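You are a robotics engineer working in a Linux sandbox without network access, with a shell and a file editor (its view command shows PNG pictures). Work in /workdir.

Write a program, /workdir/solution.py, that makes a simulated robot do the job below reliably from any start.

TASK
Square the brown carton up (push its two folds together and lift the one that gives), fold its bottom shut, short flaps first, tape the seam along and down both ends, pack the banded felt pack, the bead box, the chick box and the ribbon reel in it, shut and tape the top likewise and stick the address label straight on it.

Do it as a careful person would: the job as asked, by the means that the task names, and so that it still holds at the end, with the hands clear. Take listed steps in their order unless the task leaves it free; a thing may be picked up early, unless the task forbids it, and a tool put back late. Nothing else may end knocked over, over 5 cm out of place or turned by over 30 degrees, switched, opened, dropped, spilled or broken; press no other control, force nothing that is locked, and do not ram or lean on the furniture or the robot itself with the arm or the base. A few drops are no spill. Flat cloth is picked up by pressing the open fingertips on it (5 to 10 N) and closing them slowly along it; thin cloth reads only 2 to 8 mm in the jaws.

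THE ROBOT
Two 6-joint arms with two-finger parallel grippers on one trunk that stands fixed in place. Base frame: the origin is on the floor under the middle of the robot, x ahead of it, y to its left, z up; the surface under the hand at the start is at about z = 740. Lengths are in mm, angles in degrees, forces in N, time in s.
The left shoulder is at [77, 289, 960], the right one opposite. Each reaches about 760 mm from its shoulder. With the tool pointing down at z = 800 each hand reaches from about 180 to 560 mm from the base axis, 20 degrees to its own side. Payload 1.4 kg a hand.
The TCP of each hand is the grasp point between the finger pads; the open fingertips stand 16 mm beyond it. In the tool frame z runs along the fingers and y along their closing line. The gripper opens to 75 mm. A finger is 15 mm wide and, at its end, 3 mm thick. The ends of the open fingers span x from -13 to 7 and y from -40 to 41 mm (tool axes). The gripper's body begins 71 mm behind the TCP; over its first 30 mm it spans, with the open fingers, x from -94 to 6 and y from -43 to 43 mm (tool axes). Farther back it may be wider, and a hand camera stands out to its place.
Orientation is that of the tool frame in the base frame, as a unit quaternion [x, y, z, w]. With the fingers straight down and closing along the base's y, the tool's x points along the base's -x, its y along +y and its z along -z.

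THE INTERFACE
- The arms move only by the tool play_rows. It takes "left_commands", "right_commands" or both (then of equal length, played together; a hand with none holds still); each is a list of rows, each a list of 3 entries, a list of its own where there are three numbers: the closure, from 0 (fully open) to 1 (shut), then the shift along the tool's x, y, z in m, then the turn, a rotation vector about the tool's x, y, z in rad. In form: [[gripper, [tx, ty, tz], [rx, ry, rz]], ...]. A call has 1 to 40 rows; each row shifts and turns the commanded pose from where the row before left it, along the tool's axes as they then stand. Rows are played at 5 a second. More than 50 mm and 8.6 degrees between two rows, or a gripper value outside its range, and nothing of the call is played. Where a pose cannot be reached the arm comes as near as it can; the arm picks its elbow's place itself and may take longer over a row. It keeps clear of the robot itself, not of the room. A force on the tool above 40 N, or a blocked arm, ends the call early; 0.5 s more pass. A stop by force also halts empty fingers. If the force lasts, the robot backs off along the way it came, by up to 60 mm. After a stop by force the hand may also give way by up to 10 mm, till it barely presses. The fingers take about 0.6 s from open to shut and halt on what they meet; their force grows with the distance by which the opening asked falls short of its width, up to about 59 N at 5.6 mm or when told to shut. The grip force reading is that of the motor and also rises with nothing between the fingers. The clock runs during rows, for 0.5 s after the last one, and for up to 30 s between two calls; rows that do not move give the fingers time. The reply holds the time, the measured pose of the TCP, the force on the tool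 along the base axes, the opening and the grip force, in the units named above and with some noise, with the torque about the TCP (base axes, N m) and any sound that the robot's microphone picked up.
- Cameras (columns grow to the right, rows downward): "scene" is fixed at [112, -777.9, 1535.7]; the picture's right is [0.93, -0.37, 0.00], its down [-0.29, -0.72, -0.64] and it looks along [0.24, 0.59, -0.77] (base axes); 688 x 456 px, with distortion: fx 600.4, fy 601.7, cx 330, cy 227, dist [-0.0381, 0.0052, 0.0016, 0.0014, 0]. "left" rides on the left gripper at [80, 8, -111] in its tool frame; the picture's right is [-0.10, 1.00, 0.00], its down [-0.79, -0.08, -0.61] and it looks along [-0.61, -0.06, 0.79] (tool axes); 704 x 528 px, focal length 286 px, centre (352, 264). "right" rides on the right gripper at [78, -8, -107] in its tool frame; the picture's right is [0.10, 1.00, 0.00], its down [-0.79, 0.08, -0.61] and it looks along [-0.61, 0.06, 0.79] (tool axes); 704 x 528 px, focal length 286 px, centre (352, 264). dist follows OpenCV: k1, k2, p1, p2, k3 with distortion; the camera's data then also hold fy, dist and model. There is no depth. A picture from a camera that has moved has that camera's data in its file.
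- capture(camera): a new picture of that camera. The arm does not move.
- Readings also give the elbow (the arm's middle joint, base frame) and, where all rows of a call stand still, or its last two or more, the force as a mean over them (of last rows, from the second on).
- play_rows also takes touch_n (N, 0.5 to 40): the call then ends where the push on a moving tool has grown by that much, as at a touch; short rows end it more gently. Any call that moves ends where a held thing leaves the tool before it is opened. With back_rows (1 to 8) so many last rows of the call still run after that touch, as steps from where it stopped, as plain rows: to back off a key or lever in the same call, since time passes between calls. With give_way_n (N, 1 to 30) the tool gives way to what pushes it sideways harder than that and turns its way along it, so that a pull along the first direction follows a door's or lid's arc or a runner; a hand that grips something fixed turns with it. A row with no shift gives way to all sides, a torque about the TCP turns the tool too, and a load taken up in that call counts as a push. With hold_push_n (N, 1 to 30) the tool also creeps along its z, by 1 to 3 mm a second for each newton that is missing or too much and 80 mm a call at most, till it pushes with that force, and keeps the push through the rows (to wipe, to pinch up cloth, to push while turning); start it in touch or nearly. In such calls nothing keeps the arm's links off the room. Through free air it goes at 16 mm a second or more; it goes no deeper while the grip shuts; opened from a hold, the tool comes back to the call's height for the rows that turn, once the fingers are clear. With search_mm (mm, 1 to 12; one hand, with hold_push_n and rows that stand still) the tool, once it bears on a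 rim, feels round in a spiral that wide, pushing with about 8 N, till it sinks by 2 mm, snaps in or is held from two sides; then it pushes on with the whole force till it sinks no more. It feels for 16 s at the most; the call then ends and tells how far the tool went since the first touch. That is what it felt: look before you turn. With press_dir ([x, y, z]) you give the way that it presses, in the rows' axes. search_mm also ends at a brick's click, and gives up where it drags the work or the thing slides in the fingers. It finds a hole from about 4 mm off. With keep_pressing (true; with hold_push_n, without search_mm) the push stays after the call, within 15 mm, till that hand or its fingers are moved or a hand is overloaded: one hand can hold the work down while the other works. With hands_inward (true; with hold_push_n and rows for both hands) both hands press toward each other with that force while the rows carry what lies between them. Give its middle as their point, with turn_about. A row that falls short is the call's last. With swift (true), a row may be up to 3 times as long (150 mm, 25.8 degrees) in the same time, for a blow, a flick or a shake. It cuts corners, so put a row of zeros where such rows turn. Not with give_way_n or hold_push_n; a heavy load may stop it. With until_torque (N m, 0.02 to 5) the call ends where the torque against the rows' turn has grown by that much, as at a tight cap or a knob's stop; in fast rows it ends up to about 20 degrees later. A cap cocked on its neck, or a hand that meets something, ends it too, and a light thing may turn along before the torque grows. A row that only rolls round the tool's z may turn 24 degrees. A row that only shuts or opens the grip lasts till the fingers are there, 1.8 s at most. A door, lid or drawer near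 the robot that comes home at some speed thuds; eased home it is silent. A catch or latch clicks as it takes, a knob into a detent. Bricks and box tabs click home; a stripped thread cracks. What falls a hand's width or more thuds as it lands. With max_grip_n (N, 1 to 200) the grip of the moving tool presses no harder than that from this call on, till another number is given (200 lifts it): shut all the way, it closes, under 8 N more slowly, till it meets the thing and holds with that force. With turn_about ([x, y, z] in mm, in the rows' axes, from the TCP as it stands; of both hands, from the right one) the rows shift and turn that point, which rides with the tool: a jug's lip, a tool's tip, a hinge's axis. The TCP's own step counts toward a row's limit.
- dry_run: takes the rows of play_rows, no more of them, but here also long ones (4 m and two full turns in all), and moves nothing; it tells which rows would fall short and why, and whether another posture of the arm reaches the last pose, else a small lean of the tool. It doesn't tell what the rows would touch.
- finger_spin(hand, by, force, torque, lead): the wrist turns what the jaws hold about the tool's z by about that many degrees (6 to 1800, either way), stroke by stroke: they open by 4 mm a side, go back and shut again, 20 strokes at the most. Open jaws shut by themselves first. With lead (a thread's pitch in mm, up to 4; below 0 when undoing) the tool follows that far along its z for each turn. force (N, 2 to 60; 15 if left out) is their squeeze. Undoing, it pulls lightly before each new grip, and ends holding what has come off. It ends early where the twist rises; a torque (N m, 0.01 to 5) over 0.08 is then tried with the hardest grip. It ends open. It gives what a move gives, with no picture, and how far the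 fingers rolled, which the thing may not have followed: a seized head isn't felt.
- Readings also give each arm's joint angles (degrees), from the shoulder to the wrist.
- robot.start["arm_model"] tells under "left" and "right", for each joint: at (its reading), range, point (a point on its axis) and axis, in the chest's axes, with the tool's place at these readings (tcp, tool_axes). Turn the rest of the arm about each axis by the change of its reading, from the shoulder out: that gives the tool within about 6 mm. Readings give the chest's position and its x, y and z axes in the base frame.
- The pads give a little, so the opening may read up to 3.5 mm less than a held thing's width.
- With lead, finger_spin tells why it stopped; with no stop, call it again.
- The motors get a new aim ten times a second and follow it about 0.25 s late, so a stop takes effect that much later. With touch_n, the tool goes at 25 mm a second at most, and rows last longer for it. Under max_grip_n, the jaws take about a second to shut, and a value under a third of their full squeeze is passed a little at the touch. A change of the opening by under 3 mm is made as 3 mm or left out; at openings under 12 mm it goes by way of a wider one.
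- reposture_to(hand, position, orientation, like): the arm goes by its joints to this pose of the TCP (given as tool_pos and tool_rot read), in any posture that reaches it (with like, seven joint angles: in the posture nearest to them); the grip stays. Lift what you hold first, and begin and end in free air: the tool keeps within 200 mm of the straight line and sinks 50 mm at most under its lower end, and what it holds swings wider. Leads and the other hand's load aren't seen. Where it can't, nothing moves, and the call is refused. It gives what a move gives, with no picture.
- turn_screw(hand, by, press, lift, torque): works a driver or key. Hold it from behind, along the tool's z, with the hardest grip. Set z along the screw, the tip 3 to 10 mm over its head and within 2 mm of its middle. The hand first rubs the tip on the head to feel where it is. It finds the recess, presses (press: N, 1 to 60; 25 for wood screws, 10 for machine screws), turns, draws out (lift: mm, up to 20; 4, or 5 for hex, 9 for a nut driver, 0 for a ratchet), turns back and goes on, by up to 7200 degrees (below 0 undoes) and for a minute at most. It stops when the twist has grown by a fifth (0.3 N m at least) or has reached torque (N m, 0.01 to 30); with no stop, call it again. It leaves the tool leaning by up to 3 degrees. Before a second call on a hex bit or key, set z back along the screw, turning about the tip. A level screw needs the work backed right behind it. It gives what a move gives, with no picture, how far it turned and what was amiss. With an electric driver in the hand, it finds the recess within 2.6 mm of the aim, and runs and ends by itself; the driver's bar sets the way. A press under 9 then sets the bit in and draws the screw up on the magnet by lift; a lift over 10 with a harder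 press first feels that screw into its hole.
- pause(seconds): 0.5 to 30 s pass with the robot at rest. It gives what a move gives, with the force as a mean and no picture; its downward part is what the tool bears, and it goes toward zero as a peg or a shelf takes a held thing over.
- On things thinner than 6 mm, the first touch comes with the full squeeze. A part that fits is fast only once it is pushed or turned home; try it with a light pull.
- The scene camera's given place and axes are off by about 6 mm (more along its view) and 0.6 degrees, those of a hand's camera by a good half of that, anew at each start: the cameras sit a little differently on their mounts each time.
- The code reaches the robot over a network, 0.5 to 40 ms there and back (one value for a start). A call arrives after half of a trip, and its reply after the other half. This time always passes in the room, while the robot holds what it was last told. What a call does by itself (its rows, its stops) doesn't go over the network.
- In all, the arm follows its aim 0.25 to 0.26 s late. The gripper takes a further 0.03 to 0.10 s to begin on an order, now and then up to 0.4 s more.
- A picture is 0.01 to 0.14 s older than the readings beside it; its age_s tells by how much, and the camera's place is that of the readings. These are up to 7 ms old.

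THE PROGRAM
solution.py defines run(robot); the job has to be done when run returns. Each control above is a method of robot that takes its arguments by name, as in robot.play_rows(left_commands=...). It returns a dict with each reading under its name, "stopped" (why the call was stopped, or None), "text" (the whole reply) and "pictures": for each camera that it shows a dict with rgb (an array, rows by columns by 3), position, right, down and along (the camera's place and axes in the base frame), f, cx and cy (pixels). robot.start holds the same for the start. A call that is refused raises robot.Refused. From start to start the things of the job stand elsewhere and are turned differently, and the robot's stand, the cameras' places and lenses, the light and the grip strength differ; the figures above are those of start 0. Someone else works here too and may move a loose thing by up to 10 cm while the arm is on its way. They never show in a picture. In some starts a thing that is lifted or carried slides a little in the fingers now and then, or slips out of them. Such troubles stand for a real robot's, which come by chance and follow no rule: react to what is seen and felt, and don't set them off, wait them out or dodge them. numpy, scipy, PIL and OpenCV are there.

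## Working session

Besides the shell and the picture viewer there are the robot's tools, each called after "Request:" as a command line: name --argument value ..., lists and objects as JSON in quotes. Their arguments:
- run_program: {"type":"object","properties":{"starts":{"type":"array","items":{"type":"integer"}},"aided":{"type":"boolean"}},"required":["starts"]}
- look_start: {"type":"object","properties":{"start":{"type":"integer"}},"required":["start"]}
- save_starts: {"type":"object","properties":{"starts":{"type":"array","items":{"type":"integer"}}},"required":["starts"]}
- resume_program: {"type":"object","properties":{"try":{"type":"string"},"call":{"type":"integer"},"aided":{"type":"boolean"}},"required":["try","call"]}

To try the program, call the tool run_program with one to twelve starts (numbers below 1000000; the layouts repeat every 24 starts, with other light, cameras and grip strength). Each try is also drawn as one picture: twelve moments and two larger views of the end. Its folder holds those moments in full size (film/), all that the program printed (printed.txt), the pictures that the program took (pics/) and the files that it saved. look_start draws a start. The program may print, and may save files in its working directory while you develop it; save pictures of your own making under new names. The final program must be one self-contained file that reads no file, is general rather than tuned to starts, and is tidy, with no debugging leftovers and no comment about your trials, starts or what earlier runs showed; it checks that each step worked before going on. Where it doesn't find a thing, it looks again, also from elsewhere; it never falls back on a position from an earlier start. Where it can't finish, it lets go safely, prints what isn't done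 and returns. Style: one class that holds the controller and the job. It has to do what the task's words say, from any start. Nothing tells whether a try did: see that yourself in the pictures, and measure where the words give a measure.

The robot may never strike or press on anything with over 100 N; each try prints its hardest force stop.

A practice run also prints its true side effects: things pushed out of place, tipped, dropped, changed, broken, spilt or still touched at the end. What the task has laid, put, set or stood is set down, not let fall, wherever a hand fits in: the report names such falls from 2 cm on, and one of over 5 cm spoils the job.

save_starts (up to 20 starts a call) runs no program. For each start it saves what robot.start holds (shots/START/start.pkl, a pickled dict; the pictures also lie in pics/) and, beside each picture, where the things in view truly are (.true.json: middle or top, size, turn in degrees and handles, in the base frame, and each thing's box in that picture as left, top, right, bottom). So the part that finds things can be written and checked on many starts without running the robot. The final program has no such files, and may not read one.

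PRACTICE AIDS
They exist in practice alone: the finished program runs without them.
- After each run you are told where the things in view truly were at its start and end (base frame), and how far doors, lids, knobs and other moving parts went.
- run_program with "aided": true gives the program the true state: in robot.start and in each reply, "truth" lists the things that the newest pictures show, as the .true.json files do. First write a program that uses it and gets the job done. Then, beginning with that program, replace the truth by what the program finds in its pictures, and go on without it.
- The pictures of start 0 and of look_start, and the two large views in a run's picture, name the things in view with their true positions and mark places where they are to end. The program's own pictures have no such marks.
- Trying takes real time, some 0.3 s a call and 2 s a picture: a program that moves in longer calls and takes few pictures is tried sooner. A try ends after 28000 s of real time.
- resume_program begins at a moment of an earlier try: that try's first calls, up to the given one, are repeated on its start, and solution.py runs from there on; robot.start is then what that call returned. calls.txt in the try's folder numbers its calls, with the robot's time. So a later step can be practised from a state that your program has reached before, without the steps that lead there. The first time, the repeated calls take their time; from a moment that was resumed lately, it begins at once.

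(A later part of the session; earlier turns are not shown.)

```bash
cd /workdir; export OMP_NUM_THREADS=1; python3 - <<'E'
from off import *
g,load,names=offline(141,210)
g.survey([load(n) for n in names[:18]])
g.forget('things'); g.choose_work(WORK)
box0=upright(*standing((420,-94),141,HALF_HEIGHT+FLAP+3))
for a,b in ((144,145),(156,157),(187,188),(217,218)):
    V=[load('%03d_left'%a),load('%03d_right'%b)]
    for up in ((48,48,0,0),(0,0,0,0),(0,48,0,0),(48,0,0,0)):
        g.expect(box0,up,OPEN,6); t=time.time(); sc,arg=g.spot(V,'carton'); print(a,up,'%.3f'%sc,f0(arg),'%.1f s'%(time.time()-t))
E
sed -n 1,83p src/20_carton.py; sed -n 107,129p src/20_carton.py
```

```text
144 (48, 48, 0, 0) 0.895 [437 -125 -4 -2 41 48 -5 5 -1 3 1 -2] 1.9 s
144 (0, 0, 0, 0) 0.934 [440 -128 -4 2 15 7 -5 5 -0 -1 0 -0] 0.2 s
144 (0, 48, 0, 0) 0.880 [430 -121 -3 -8 19 48 -6 5 -1 0 -1 0] 1.8 s
144 (48, 0, 0, 0) 0.948 [440 -128 -4 2 42 6 -5 5 -0 -2 0 -0] 0.2 s
156 (48, 48, 0, 0) 0.835 [441 -129 -4 2 42 48 -5 5 -1 -2 -2 0] 1.9 s
156 (0, 0, 0, 0) 0.912 [441 -128 -4 1 19 6 -5 5 -1 -2 -0 0] 0.2 s
156 (0, 48, 0, 0) 0.838 [438 -127 -3 -0 16 48 -6 6 -1 -1 -0 0] 1.8 s
156 (48, 0, 0, 0) 0.895 [443 -128 -4 2 43 5 -4 2 -0 -3 -1 0] 1.9 s
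187 (48, 48, 0, 0) 0.881 [463 -122 2 -3 47 48 -7 4 0 4 0 0] 1.8 s
187 (0, 0, 0, 0) 0.916 [470 -127 4 3 0 3 -9 6 0 -4 0 0] 1.9 s
187 (0, 48, 0, 0) 0.873 [471 -126 4 3 -2 48 2 5 -1 -4 -3 -0] 1.8 s
187 (48, 0, 0, 0) 0.935 [470 -128 4 3 50 3 -9 6 1 -4 0 0] 0.2 s
217 (48, 48, 0, 0) 0.880 [461 -120 1 -2 47 48 2 5 -0 4 -0 0] 1.9 s
217 (0, 0, 0, 0) 0.920 [469 -126 4 5 -0 3 -2 6 -0 -4 -4 -0] 2.0 s
217 (0, 48, 0, 0) 0.858 [454 -117 2 -7 11 49 -10 6 -1 3 0 1] 1.9 s
217 (48, 0, 0, 0) 0.939 [469 -126 3 4 50 3 2 6 0 -4 -3 0] 0.2 s


TIP = vec(-0.5, 0, 16)
ATTITUDES = attitudes()
OUTSIDE = vec(HALF_LENGTH + CARD, HALF_WIDTH + CARD, HALF_HEIGHT)
GAUGE_LEAN = 24.0
GAUGE = {hand: fold / sin(GAUGE_LEAN) - 6 for hand, fold in (("left", 3.3), ("right", 9.2))}
GAUGE_TIP = {hand: vec(-3, -SIDE[hand] * (GAUGE[hand] / 2 + 3), 16) for hand in SIDE}
CROSSWISE = OUTSIDE[[1, 0, 2]]
OPEN, SHUT = (0, 0, 0, 0), (90, 90, 90, 90)

# Where the arms work best: on the flat carton, on its bottom, on its top, and as they pack it.
FLAT_PLACE, SLIDE = vec(400, -130, -90), 65.0
WORK, TOP_WORK, WORK_AZIMUTH, PACKING = vec(425, -100), vec(445, -100), 141.0, vec(410, -265, 170)
LAG = vec(11, -9)  # by so much a carton that hangs from its flap trails the hand
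TOP_ARMS = [vec(x, y, 0) for x, y in ((90, 22), (90, -22))]
DRAG_ARMS = [vec(x, y, 0) for x, y in ((160, 0), (155, 95), (155, -95), (85, 100), (85, -100))]
FLAPS = {"right": (0, 1), "left": (0, -1), "far": (1, 1), "near": (1, -1)}


def upright(centre, axes):
    """The pose of a standing carton, with z up and x along its seam to the right."""
    return centre, frame(Z, axes[:, 0] * np.sign(axes[:, 0] @ (X - Y)))


def crosswise(box):
    """The same pose, with x across the seam."""
    return box[0], box[1] @ turn(Z, -90)


def crease(box, name):
    """The middle of an upper flap's crease, the way out of its wall and its half length."""
    (centre, axes), (axis, sign) = box, FLAPS[name]
    out = sign * axes[:, axis]
    return (centre + out * (OUTSIDE[axis] - CARD / 2) + Z * (SHORT_CREASE, HALF_HEIGHT)[axis], out,
            (HALF_WIDTH, HALF_LENGTH)[axis])


def on_flap(box, name, deg, radius, along=0.0, off=CARD / 2):
    """A point on the outside of an upper flap that is folded in by an angle, and the flap's normal."""
    middle, out, _ = crease(box, name)
    normal = cos(deg) * out + sin(deg) * Z
    return middle + radius * (cos(deg) * Z - sin(deg) * out) + off * normal + along * np.cross(Z, out), normal


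def open_carton(box, folds):
    """Blocks for the walls of a standing carton and for those upper flaps whose angles are given."""
    blocks = []
    for name in FLAPS:
        middle, out, half = crease(box, name)
        blocks.append((vec(*middle[:2], (middle[2] + TABLE) / 2), frame(Z, out), vec(CARD / 2, half, (middle[2] - TABLE) / 2)))
        if name in folds:
            point, normal = on_flap(box, name, folds[name], FLAP / 2, off=0)
            blocks.append((point, frame(unit(point - middle), normal), vec(CARD / 2, half, FLAP / 2)))
    return blocks


def whole_carton(box, ends, size=OUTSIDE):
    """One block round a carton whose flaps stand out by so much at its two ends."""
    (centre, axes), (below, above) = box, ends
    return centre + axes[:, 2] * (above - below) / 2, axes, size + Z * (above + below) / 2


def tube(box, hinge, ends, size):
    """Blocks for a carton whose flaps stand out at its ends, without the flap at the hinge."""
    (centre, axes), out = box, -(HALF_HEIGHT + FLAP / 2) * Z
    flaps = [(out + side * (size[0] - CARD / 2) * X, vec(CARD / 2, size[1], FLAP / 2)) for side in (1, -1)]
    flaps += [(out - hinge[1] * Y, vec(size[0], CARD / 2, FLAP / 2))]
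    return [(centre + axes @ middle, axes, half) for middle, half in flaps] + [whole_carton(box, (0, ends[1]), size)]


def lowest_point(block):
    return block[0][2] - np.abs(block[1][2]) @ block[2]


def press_knot(point, normal, force, blocks, axes=ATTITUDES):
    """A knot at which the shut fingertips push on a face; they hold best with their ends or narrow sides."""
    local = apply(np.swapaxes(axes, -1, -2), normal)
    dislike = (1 + local[..., 2]) / 2 + 4 * np.maximum(np.abs(local[..., 1]) - 0.3, 0)
    return dict(place=point + times(np.abs(local) @ vec(7.5, 3, 0), normal), axes=axes, force=-force * normal,
                blocks=blocks, dislike=np.where(local[..., 2] > 0.15, np.inf, dislike))




def pinch_knot(box, name, inward, depth, force, blocks):
    """A knot at which the jaws straddle an end wall and its folded flap, off the middle, where the hand has room."""
    middle, out, _ = crease(box, name)
    tilts = (0,) if depth >= 0 else (-16, -8, 0, 8, 16)
    tilt, lean, side, along = combinations(tilts, (-16, -8, 0, 8, 16), (1, -1), (5, 15, 25, 35))
    across = times(side, np.cross(Z, out))
    fingers = times(sin(lean), across) + times(sin(tilt), out) - times(cos(lean) * cos(tilt), Z)
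    return dict(place=middle - inward * out - depth * Z + times(along, across), force=-force * Z, blocks=blocks,
                axes=frame(fingers, across), dislike=(np.abs(lean) + np.abs(tilt)) / 20)


def standing(place, azimuth, height):
    """The pose of a carton that stands with its z down and its x to the right at this azimuth."""
    along = -heading(azimuth)
    return vec(*place, TABLE + height), np.column_stack([along, np.cross(-Z, along), -Z])


def lying(place, azimuth, size=OUTSIDE):
    """The pose of a carton on its side, with its z away from the robot."""
    along = -heading(azimuth)
    return vec(*place, TABLE + size[1]), np.column_stack([along, -Z, np.cross(Z, along)])
```

```bash
cd /workdir && wc -l src/*.py && cat src/80_pack.py
```

```text
   209 src/10_geometry.py
   129 src/20_carton.py
    37 src/25_gun.py
    32 src/27_goods.py
   241 src/28_sight.py
   403 src/30_control.py
   285 src/35_look.py
   124 src/38_room.py
    70 src/40_square.py
   191 src/50_turn.py
    75 src/60_fold.py
   296 src/70_tape.py
   166 src/80_pack.py
    93 src/85_label.py
   107 src/90_job.py
  2458 total

    # ------------------------------------------------------------------ the goods

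    def plan_pick(self, hand, name, place, lean):
        """A way down to a thing, which the jaws take across its width; the hand leans by so much at the most."""
        centre, axes, half = bulk(name, place)[name]
        slanted = lean > 0
        tilt, roll, spin, aside = combinations(np.arange(-lean, lean + 1, 4), range(-20, 21, 10) if slanted else (0,), spins(half),
                                               (-1, 0, 1) if slanted and half[0] > half[1] else (0,))
        tool = axes @ turn(Z, spin) @ DOWN @ turn(Y, tilt) @ turn(X, roll)
        tip = TIP + times(np.where(half[0] > half[1], 9, 2), X)
        depth = np.minimum(13 + np.abs(roll) / 2 + np.abs(tilt) / 10, 2 * half[2] - 5 - np.abs(roll) / 2 - 10 * np.abs(sin(tilt)))
        place = centre + times(half[2] - depth, Z) + times(aside * (half[0] - 17), axes[:, 0])
        blocks = self.surroundings(name) + [(BEAM[0] + min(12 + 4 * self.attempt, 20) * X, *BEAM[1:])]
        knots = [dict(place=place + times(height, unit(Z - tool[:, :, 2])), axes=tool, blocks=blocks,
                      dislike=np.abs(tilt) / 6 + np.abs(roll) / 3 + 6 * np.abs(aside)) for height in (80, 40, 0)]
        return self.plan(hand, knots, tip, min(2 * half[1] + 22, STROKE), PARKED, rigid=True, touching=True)

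    def grip_on(self, hand, name, q):
        """The pose that a thing takes in the tool's frame when the jaws shut on it at these joint angles."""
        position, tool = self.pose(hand, q)
        return tool.T @ (self.blocks[name][0] - position) * vec(1, 0, 1), frame(tool[2] * vec(1, 0, 1), X + 0.01 * Z)

    def pick(self, hand, name, lean):
        """Take a thing and lift it."""
        way = self.approach(name, lambda: {hand: self.plan_pick(hand, name, self.places[name], lean)})[hand]
        self.settle(hand, way["q"][1], mm=15)
        self.settle(hand, way["q"][2])
        if self.attempt < 3 and not self.stays(name, hand, way["q"][2]):
            self.follow({hand: way}, [1, 0], mm=20)
            raise Trouble(f"the {name} isn't between the fingers")
        half, (point, held) = GOODS[name], self.grip_on(hand, name, self.angles(hand))
        squeeze, least = (9, 2 * half[1] - 18) if name == "felt pack" else (20, 2 * half[2] - 4)
        most = 2 * half[1] + 4 + 25 * abs(self.pose(hand)[1][2, 1])
        if not least < self.jaws(hand, 0, max_grip_n=squeeze) < most:
            self.let_go(hand, way["opening"])
            self.follow({hand: way}, [1, 0], mm=20)
            raise Trouble(f"the fingers missed the {name}")
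        balls, self.way_back = filled(half), way
        self.hold(hand, name, (point, held), np.column_stack([point + balls[:, :3] @ held.T, balls[:, 3]]))
        self.follow({hand: way}, [1, 0], mm=20)

    def plan_set(self, hand, name, grip, place):
        """A way on which a held thing comes down on the table."""
        (point, held), (centre, axes, half) = grip, bulk(name, place)[name]
        knots = [dict(place=centre + height * Z, axes=axes @ turn(Z, spins(half)) @ held.T, blocks=self.surroundings("table", name))
                 for height in (70, 20, 0)]
        return self.plan(hand, knots, point, 2 * half[1] + 14, PARKED, rigid=True)

    def pickers(self, name, place):
        """The ways of those hands that can take a thing at a place nearly as well as either, the best first."""
        ways = {hand: self.plan_pick(hand, name, place, MOST_LEAN) for hand in SIDE}
        hands = sorted(filter(ways.get, SIDE), key=lambda hand: ways[hand]["cost"])
        return {hand: ways[hand] for hand in hands if ways[hand]["cost"] < ways[hands[0]]["cost"] + 6 + 10 * self.attempt}

    def draw_clear(self, name, takeable):
        """Press on a thing that the jaws can't get at, and draw it to a place nearby at which they can."""
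        others = [footprint(block) for block in self.surroundings("table", "back", name)]
        tools, push = ATTITUDES[ATTITUDES[:, 2, 2] < -cos(55)], 12 if name == "gun" else 5

        def room(place):
            blocks = bulk(name, place).values()
            return min(min(block_gaps(spots(block), others).min(), self.ashore(block) or -99) for block in blocks)

        def planner():
            start = self.places[name]
            centre, _, half = next(iter(bulk(name, start).values()))
            shifts = [length * heading(deg) for length in (60, 100, 140, 180) for deg in (180, 150, 210, 120, 240, 90, 270, 30, 330)]
            for shift in shifts:
                if min(room(start + share * shift) for share in (0.3, 0.6, 1)) > min(room(start), 15) - 2 and takeable(start + 0.7 * shift):
                    knots = [press_knot(centre + share * shift + (half[2] + height) * Z, Z, force, self.within_reach(name), tools)
                             for share, height, force in ((0, 60, 0), (0, 4, 0), (0, 0, push), (0.5, 0, push), (1, 0, push), (0.9, 4, 0), (0.9, 60, 0))]
                    return self.best_hand(lambda hand: self.plan(hand, knots, TIP, 0, PARKED, touching=True))
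            raise NoWay(f"the {name} lies out of reach")

        self.follow(self.approach(name, planner), range(1, 7))
        self.locate(name)

    def move_thing(self, name, places):
        """Take a thing to the first of some places that a hand can bring it to."""
        grips = {hand: self.grip_on(hand, name, way["q"][2]) for hand, way in self.pickers(name, self.places[name]).items()}
        if not grips:
            return self.draw_clear(name, lambda place: self.pickers(name, place))
        for place in places:
            for hand, grip in grips.items():
                if self.plan_set(hand, name, grip, place):
                    self.pick(hand, name, MOST_LEAN)
                    return self.set_down(hand, chain([place], places))
        raise NoWay(f"there is no room for the {name}")

    def set_down(self, hand, places):
        """Set a held thing down at the first of some places that the hand can reach, else where it was taken."""
        name, grip = self.held[hand]
        ways = ((self.plan_set(hand, name, grip, place), place) for place in places)
        way, place = next((pair for pair in ways if pair[0]), (self.way_back, self.places[name]))
        self.park(OTHER[hand])
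        self.arrive({hand: {**way, "opening": 0}})
        self.follow({hand: way}, [1], mm=15)
        self.settle(hand, way["q"][2])
        self.let_go(hand, way["opening"])
        self.note(name, place)
        self.follow({hand: way}, [1, 0], mm=20)

    def plan_stow(self, box, name, grip):
        """A way on which the right hand lowers a thing into the carton.

        The short flaps will sweep both ends of the carton, so the things lie in two stacks across its middle. The
        hand nearly fills the carton; it leans so as to reach the sides.
        """
        (centre, axes), (point, held), half = box, grip, GOODS[name]
        side, out, under = STOWAGE[name]
        floor = TABLE + FLOOR + (2 * GOODS[under][2] if under else 0)
        last = axes @ turn(X, side * 18) @ frame(-Z, -X)
        place = vec(*centre[:2], floor + 3 + np.abs(last[2] @ held) @ half) + axes @ vec(6, side * out, 0) - last @ (point * Z)
        blocks = self.surroundings("carton") + open_carton(box, dict.fromkeys(FLAPS, 0))
        knots = []
        for height in (205, 170, 135, 105, 80, 60, 40, 22, 0):
            pitch, ahead, back, rise = combinations(np.arange(0, height / 5 + 1, 5), np.arange(0, height / 6 + 1, 8),
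                                                    np.linspace(0, min(5 + height / 3, out), 4), (0,) if height else (0, 3, 6, 9, 12))
            knots.append(dict(place=place + times(height + rise, Z) + times(ahead, axes[:, 0]) - times(side * back, axes[:, 1]),
                              axes=axes @ turn(X, side * 18) @ turn(Y, -pitch) @ frame(-Z, -X), blocks=blocks,
                              dislike=rise / 3 + 3 * back * (height == 0)))
        way = self.plan("right", knots, 0 * Z, 2 * half[1] + 7, PARKED)
        return way and {**way, "opening": 0}

    def stow(self):
        name, grip = self.held["right"]
        ways = self.approach("carton", lambda: {"right": self.plan_stow(self.box, name, grip)})
        self.follow(ways, [1, 2], mm=16)
        trim = self.track(ways, range(3, 9), gain=0.5, most=4, mm=12)
        self.let_go("right", 2 * GOODS[name][1] + 7)
        self.forget(name)
        self.follow(ways, range(7, -1, -1), trim=trim, mm=16)

    def handovers(self, name):
        """Places beside the carton from which the right hand can take a thing upright, the easy ones first."""
        for most in (5, np.inf):
            for y, x, azimuth in zip(*combinations((-40, -70, -10, 20), (400, 370, 430), (-20, -45, 5, 30, -70))):
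                way = self.ashore(bulk(name, (x, y, azimuth))[name]) > 10 and self.plan_pick("right", name, (x, y, azimuth), 0)
                if way and way["cost"] < most:
                    yield vec(x, y, azimuth)

    def shows_inside(self, name, view):
        """Whether a thing's colour shows inside the open carton."""
        pixels = np.argwhere(view.mask(name))[:, ::-1]
        origin, axes = view.camera(self.error[view.hand])
        rays = view.rays(pixels) @ axes.T
        rim = origin + times((self.box[0][2] + HALF_HEIGHT - origin[2]) / rays[:, 2], rays)
        return (np.abs((rim - self.box[0]) @ self.box[1]) < OUTSIDE + 5 * Z).all(1).sum() > 120

    def look_inside(self, name):
        self.park("left")
        return self.shows_inside(name, *self.overview(self.box[0] + 20 * Z, ["right"], 0))

    def pack(self, name):
        if self.attempt and self.look_inside(name):
            return self.forget(name)
        self.bring(PACKING[:2], PACKING[2])
        for _ in range(3):
            if not self.plan_pick("right", name, self.places[name], 0):
                self.move_thing(name, chain(self.handovers(name), self.free_places(name, [], WORK)))
        self.pick("right", name, 0)
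        self.stow()
        if not (self.shows_inside(name, self.view("right")) or self.look_inside(name)):
            self.note(name, self.places[name])
            raise Trouble(f"the {name} doesn't show in the carton")
```

```bash
cd /workdir && cat src/85_label.py src/90_job.py
```

```text
    # ------------------------------------------------------------------ the label

    def label_goal(self):
        """The label's middle on the carton and its axes; the end by which it is held lies to the left."""
        centre, axes = self.box
        return centre + axes @ LABEL_SPOT, axes @ turn(Z, -90)

    def lay_knots(self, grips, pitch):
        """Knots at which the drooping label's free end comes down on its place and the rest follows."""
        length, blocks = 2 * LABEL[1] - PINCH, self.surroundings("carton") + [whole_carton(self.box, (2, 2))]
        steps = [(1, 45), (1, 6), (0.75, 0), (0.5, 0), (0.25, 0), (0, 0)]
        slopes = [7 + share * (pitch + DROOP - 7) for share, _ in steps]
        places = [times(LABEL[1] - length * cos(slope), Y) + times(length * sin(slope) + height, Z) for slope, (_, height) in zip(slopes, steps)]
        places += [places[-1] + step for step in (vec(0, -25, 6), vec(0, -60, 45))]
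        return [{**label_knot(self.label_goal(), grips, pitch, place, blocks), "dislike": (pitch - 28) / 5} for place in places]

    def take_label(self):
        """The left hand pinches the end of the label that stands out of the feeder, and draws it off."""
        swivel, side, pitch, later = combinations(range(-40, 41, 10), (1, -1), (20, 25, 30, 35), (30, 38))
        grips, depth = turn(Z, swivel) @ frame(Y, times(side, X)), PINCH + 3 * min(self.attempt, 3)

        def planner():
            origin, axes = on_table(self.places["feeder"])
            knots = [label_knot((origin + axes @ LABEL_PLACE, axes), grips, pitch, (depth - LABEL[1]) * Y + times(height + 12 * sin(pitch), Z)
                                + apply(turn(X, -pitch), -back * Y), self.surroundings("feeder label"))
                     for back, height in ((70, 10), (25, 0), (0, 0), (30, 12), (85, 55))]
            knots[0]["dislike"] = np.abs(swivel) / 10 + (pitch - 20) / 2 + 30 * (pitch > 30)
            return {"left": self.plan("left", knots + self.lay_knots(grips, later), TIP, 0, PARKED, rigid=True, touching=True)}

        ways = self.approach("feeder", lambda: {hand: way and {**way, "opening": STROKE} for hand, way in planner().items()})
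        self.follow(ways, [1], opening=50)
        self.settle("left", ways["left"]["q"][2])
        self.jaws("left", 0)
        self.hold("left", "label", grips[ways["left"]["index"]][None], LABEL_BALLS)
        self.follow(ways, [3, 4])

    def plan_dabs(self, spots, opening, beside):
        """A way on which the right hand's two fingertips press the label on at these spots along it, one by one."""
        (centre, axes), blocks = self.label_goal(), self.surroundings("carton") + [whole_carton(self.box, (2, 2))]
        lean, side = combinations(range(-30, 31, 5), (1, -1))
        tool = axes @ turn(X, lean) @ frame(-Z, times(side, Y))
        steps = [(spots[0], 45, 0)] + [(along, *step) for along in spots for step in ((7, 0), (0, 6), (7, 0))] + [(spots[-1], 45, 0)]
        knots = [dict(place=centre + along * axes[:, 1] + times(height + 7.5 * np.abs(sin(lean)), Z), axes=tool, force=-force * Z,
                      blocks=blocks, dislike=np.abs(lean) / 100) for along, height, force in steps]
        return self.plan("right", knots, TIP, opening, beside, rigid=True, touching=True)

    def dab(self, spots, opening, lift=True):
        way = self.plan_dabs(spots, opening, self.angles("left"))
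        if way is None:
            raise NoWay("the right hand finds no way to press the label on")
        self.arrive({"right": way})
        self.follow({"right": way}, range(1, len(way["q"]) - (0 if lift else 2)))
        return way

    def stick_label(self):
        """Lay the label on the carton; the right hand holds it down while the left one lets go, and presses it all over."""
        (_, grip), pitch = self.held["left"], vec(30, 38)
        ways = self.approach("carton", lambda: {"left": self.plan(
            "left", self.lay_knots(grip, pitch), TIP, 0, PARKED, rigid=True, touching=True)})
        self.settle("left", ways["left"]["q"][1])
        self.follow(ways, range(2, 6), mm=5)
        self.lose("left")
        way = self.dab((50, 38, 26, 14), 22, lift=False)
        self.let_go("left", 14)
        self.follow(ways, [6, 7], mm=5)
        self.follow({"right": way}, [-2, -1])
        self.park("left")
        self.dab((2, -10, -22, -34, -44, -52), 22)
        self.dab(np.linspace(-51, 51, 9), 58)

    def see_label(self):
        """The label's middle and turn on the carton's top, or None if it doesn't show there."""
        white = np.nanmax(np.nan_to_num(self.on_top(self.locate("carton")), nan=0.19), 0) < 0.2
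        contours = cv2.findContours(np.uint8(white), cv2.RETR_EXTERNAL, cv2.CHAIN_APPROX_NONE)[0]
        contour = max(contours, key=cv2.contourArea, default=None)
        if contour is None or cv2.contourArea(contour) < LABEL[0] * LABEL[1] / 2:
            return None
        (across, along), _, angle = cv2.minAreaRect(contour)
        return vec(2 * along - 104, 2 * across - 74, (angle + 45) % 90 - 45)

    def label(self):
        if self.held["left"] or not self.attempt or self.see_label() is None:
            if not self.held["left"]:
                self.take_label()
            self.stick_label()
        else:
            self.dab(np.linspace(51, -51, 9), 40)
        place = self.see_label()
        if place is None:
            raise Trouble("the label doesn't show on the carton")
        if abs(place[2]) > 8:
            print(f"The label sits {abs(place[2]):.0f} degrees askew.")

    # ------------------------------------------------------------------ the job

    def look_round(self):
        """Find all things; what stands behind them or beside the table is kept clear of as a whole."""
        self.blocks.update(things=(vec(500, 0, TABLE + 40), np.eye(3), vec(450, 900, 45)),
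                           back=(vec(800, -250, 885), np.eye(3), vec(190, 330, 145)))
        missing = [name for name, score in self.survey(self.tour(5 * self.attempt)).items() if score < FAIR_MATCH - 0.1]
        if missing:
            self.forget(*TURNS, "carton")
            self.places = {}
            raise Trouble(f"the {missing[0]} can't be found")
        self.forget("things")
        self.gun_home = self.places["gun"]
        self.blocks["back"] = vec(self.places["feeder"][0] + 300, -100, 885), np.eye(3), vec(200, 500, 145)
        self.blocks["side"] = vec(300, self.corner[1] - TABLE_LENGTH - 370, 1000), np.eye(3), vec(900, 300, 1000)

    def put_down(self, hand):
        """Set down what a hand holds."""
        name, _ = self.held[hand]
        if name == "gun":
            self.lay_gun()
        elif name in GOODS:
            self.set_down(hand, self.free_places(name, [], self.places[name]))

    def recover(self):
        """After trouble: ease the arms, let go of the carton, draw back, put down what is held and look at the carton."""
        self.play({hand: [self.rest(hand, self.angles(hand))] for hand in SIDE})
        for hand in SIDE:
            if self.held[hand] and self.held[hand][0] == "flap":
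                self.let_go(hand, 40)
            self.draw_back(hand)
        self.set_commands()
        for hand in SIDE:
            if self.held[hand]:
                with suppress(Trouble):
                    self.put_down(hand)
        while self.lost:
            with suppress(Trouble):
                self.locate(self.lost.pop())
        if self.places:
            self.locate("carton" if self.box else "flat carton")

    def achieve(self, what, step, reached=None):
        """Do a step till it has reached its end; without a test for that, till it goes through."""
        last = None
        for attempt in range(ATTEMPTS):
            if reached and reached():
                return
            self.attempt, self.cramped, last = attempt, isinstance(last, NoWay), None
            try:
                step()
                if not reached:
                    return
            except Trouble as trouble:
                print(f"Trouble while trying to {what}: {trouble}.")
                last = trouble
                try:
                    self.recover()
                except Trouble:
                    self.recover()
        if not (reached and reached()):
            raise Stuck(f"{ATTEMPTS} attempts to {what} have failed")

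    def stands(self):
        return abs(self.box[1][2, 2]) > 0.7

    def steps(self):
        """The job: for each step its words, its action and, unless it checks itself, a test for its end."""

        def shut(end):
            return [(f"fold the {end}'s short flaps", self.fold_short, lambda: min(self.bends[1:3]) > 22),
                    (f"crease the {end}'s short flaps", self.crease_short, None),
                    (f"fold the {end}'s long flaps", self.fold_long, lambda: min(self.bends[3:5]) > 36),
                    (f"tape the {end}", self.seal, None)]

        return [("find the things", self.look_round, None),
                ("turn the tape gun to the hand", self.ready_gun, self.gun_is_handy),
                ("square the carton up", self.square, lambda: self.box is not None),
                ("stand it bottom up", self.stand_bottom_up, self.stands),
                *shut("bottom"),
                ("lay the carton down", self.lay_down, lambda: not self.stands()),
                ("stand it top up", self.stand_top_up, self.stands),
                *[(f"pack the {name}", lambda name=name: self.pack(name), None) for name in STOWAGE],
                ("choose a place for the packed carton", lambda: self.choose_work(TOP_WORK), None),
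                *shut("top"),
                ("put the tape gun back", lambda: self.slide_gun(self.gun_home), lambda: self.gun_lies_at(self.gun_home)),
                ("stick the label on", self.label, None),
                ("take the hands away", lambda: self.park(*SIDE), None)]

    def work_through(self):
        """Do the job; where it can't be finished, let go safely and tell what is left."""
        steps = self.steps()
        try:
            while steps:
                self.achieve(*steps[0])
                steps.pop(0)
            print("The carton is packed, taped and labelled.")
        except Exception as trouble:
            print(f"Giving up: {trouble!r}. Not done: {'; '.join(step[0] for step in steps)}.")
            for last_step in (self.recover, lambda: self.park(*SIDE)):
                with suppress(Exception):
                    last_step()


def run(robot):
    Packer(robot).work_through()
```

```bash
cd /workdir && cat src/60_fold.py
```

```text
    # ------------------------------------------------------------------ folding the flaps

    def approach_flaps(self, what, knots, opening, touching=True):
        """Bring both hands to the start of ways whose knots a function gives for each of them."""
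        self.bring(self.work, WORK_AZIMUTH)
        return self.approach("carton", lambda: self.plan_both(what, {
            hand: dict(knots=knots(hand), point=TIP, opening=opening, touching=touching) for hand in SIDE}))

    def see_flaps(self, upper):
        self.expect(self.box, upper, self.bends[5:], self.bends[0])
        return self.locate("carton")

    def fold_short(self):
        """Both hands hook the short flaps and draw them in against each other, so that the carton stays put.

        A skew carton is pushed near its sharp corners, which squares it as the flaps go in.
        """
        steps = ((-12, 0, 45), (-12, 0, 0), (0, 1, 0), (12, 2, 0), (28, 4, 0), (45, 4.5, 0), (62, 4.5, 0),
                 (80, 4.5, 0), (94, 4.5, 0), (70, 1, 0), (42, 0, 0), (38, 0, 30))

        def knots(hand):
            blocks = self.surroundings("carton") + open_carton(self.box, {"far": -3, "near": -3})
            return [hook_knot(self.box, hand, deg, 55, force, blocks, 30, 0.9 * self.bends[0], rise) for deg, force, rise in steps]

        ways = self.approach_flaps("fold the short flaps", knots, 30)
        self.track(ways, range(1, 9), gain=0.5, most=9)
        self.call("pause", seconds=2)
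        self.follow(ways, range(9, len(steps)), mm=15)
        self.see_flaps((48, 48, 0, 0))

    def crease_short(self):
        """Each hand pinches a short flap far down toward its wall, so that it stays level when it springs back."""
        wide, narrow = 66, 26
        steps = ((-52, 0), (-25, 0.5), (0, 3), (14, 4.5), (26, 4.5), (40, 4.5))

        def knots(hand):
            blocks = self.surroundings("carton") + open_carton(self.box, {"far": 0, "near": 0})[2:]
            return [pinch_knot(self.box, hand, (narrow - CARD) / 2, *step, blocks) for step in steps]

        ways = self.approach_flaps("crease the short flaps", knots, wide, touching=False)
        trim = self.track(ways, range(1, 5))
        trim = self.track(ways, [5, 5], trim, opening=narrow)
        short = max(self.pose(hand, point=TIP)[0][2] - self.pose(hand, way["q"][5], TIP)[0][2] for hand, way in ways.items())
        self.call("pause", seconds=22)
        self.track(ways, [4], trim, opening=wide)
        self.follow(ways, [2, 1, 0], mm=15)
        if short > 15:
            raise Trouble("a short flap didn't go down")
        self.see_flaps((90, 90, 0, 0))

    def fold_long(self):
        """Both hands push the long flaps down, in step lest the carton slide, and hold them till they have taken a set.

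        A flap that has been folded is too weak to push against: then the other is folded alone, with a hand at the wall.
        """
        steps = ((-22, 57), (-6, 57), (5, 57), (13, 57), (21, 57), (30, 56), (40, 55), (50, 55), (62, 54), (75, 53), (88, 50))
        rests = dict(zip(SIDE, self.bends[3:5] * (self.bends[3:5] > 12)))
        down = [(deg, radius, np.clip((deg - min(rests.values())) / 19, 0, 1) * FLAP_TORQUE / radius) for deg, radius in steps]

        def knots(hand):
            name, others = {"left": "far", "right": "near"}[hand], self.surroundings("carton")
            if rests[hand] > rests[OTHER[hand]]:
                blocks = others + open_carton(self.box, {name: 0})
                pushes = [(20, 0), (3, 0), *[(0, force * cos(deg)) for deg, _, force in down[2:]], (5, 0), (15, 0), (25, 0)]
                return [press_knot(*on_flap(self.box, name, 0, -9, off=CARD / 2 + gap), force, blocks) for gap, force in pushes]
            return [fold_knot(self.box, name, deg, radius, force, 0.6 if any(rests.values()) else 0.25,
                              others + open_carton(self.box, dict(zip(FLAPS, (90, 90, max(deg, 0), max(deg, 0))))))
                    for deg, radius, force in down + [(62, 57, 0), (35, 61, 0), (10, 70, 0)]]

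        ways = self.approach_flaps("fold the long flaps", knots, 0)
        self.track(ways, range(8, 11), self.track(ways, range(1, 8), within=4.5))
        self.call("pause", seconds=15)
        self.follow(ways, range(11, 14), mm=15)
        self.see_flaps((90, 90, 47, 47))
```

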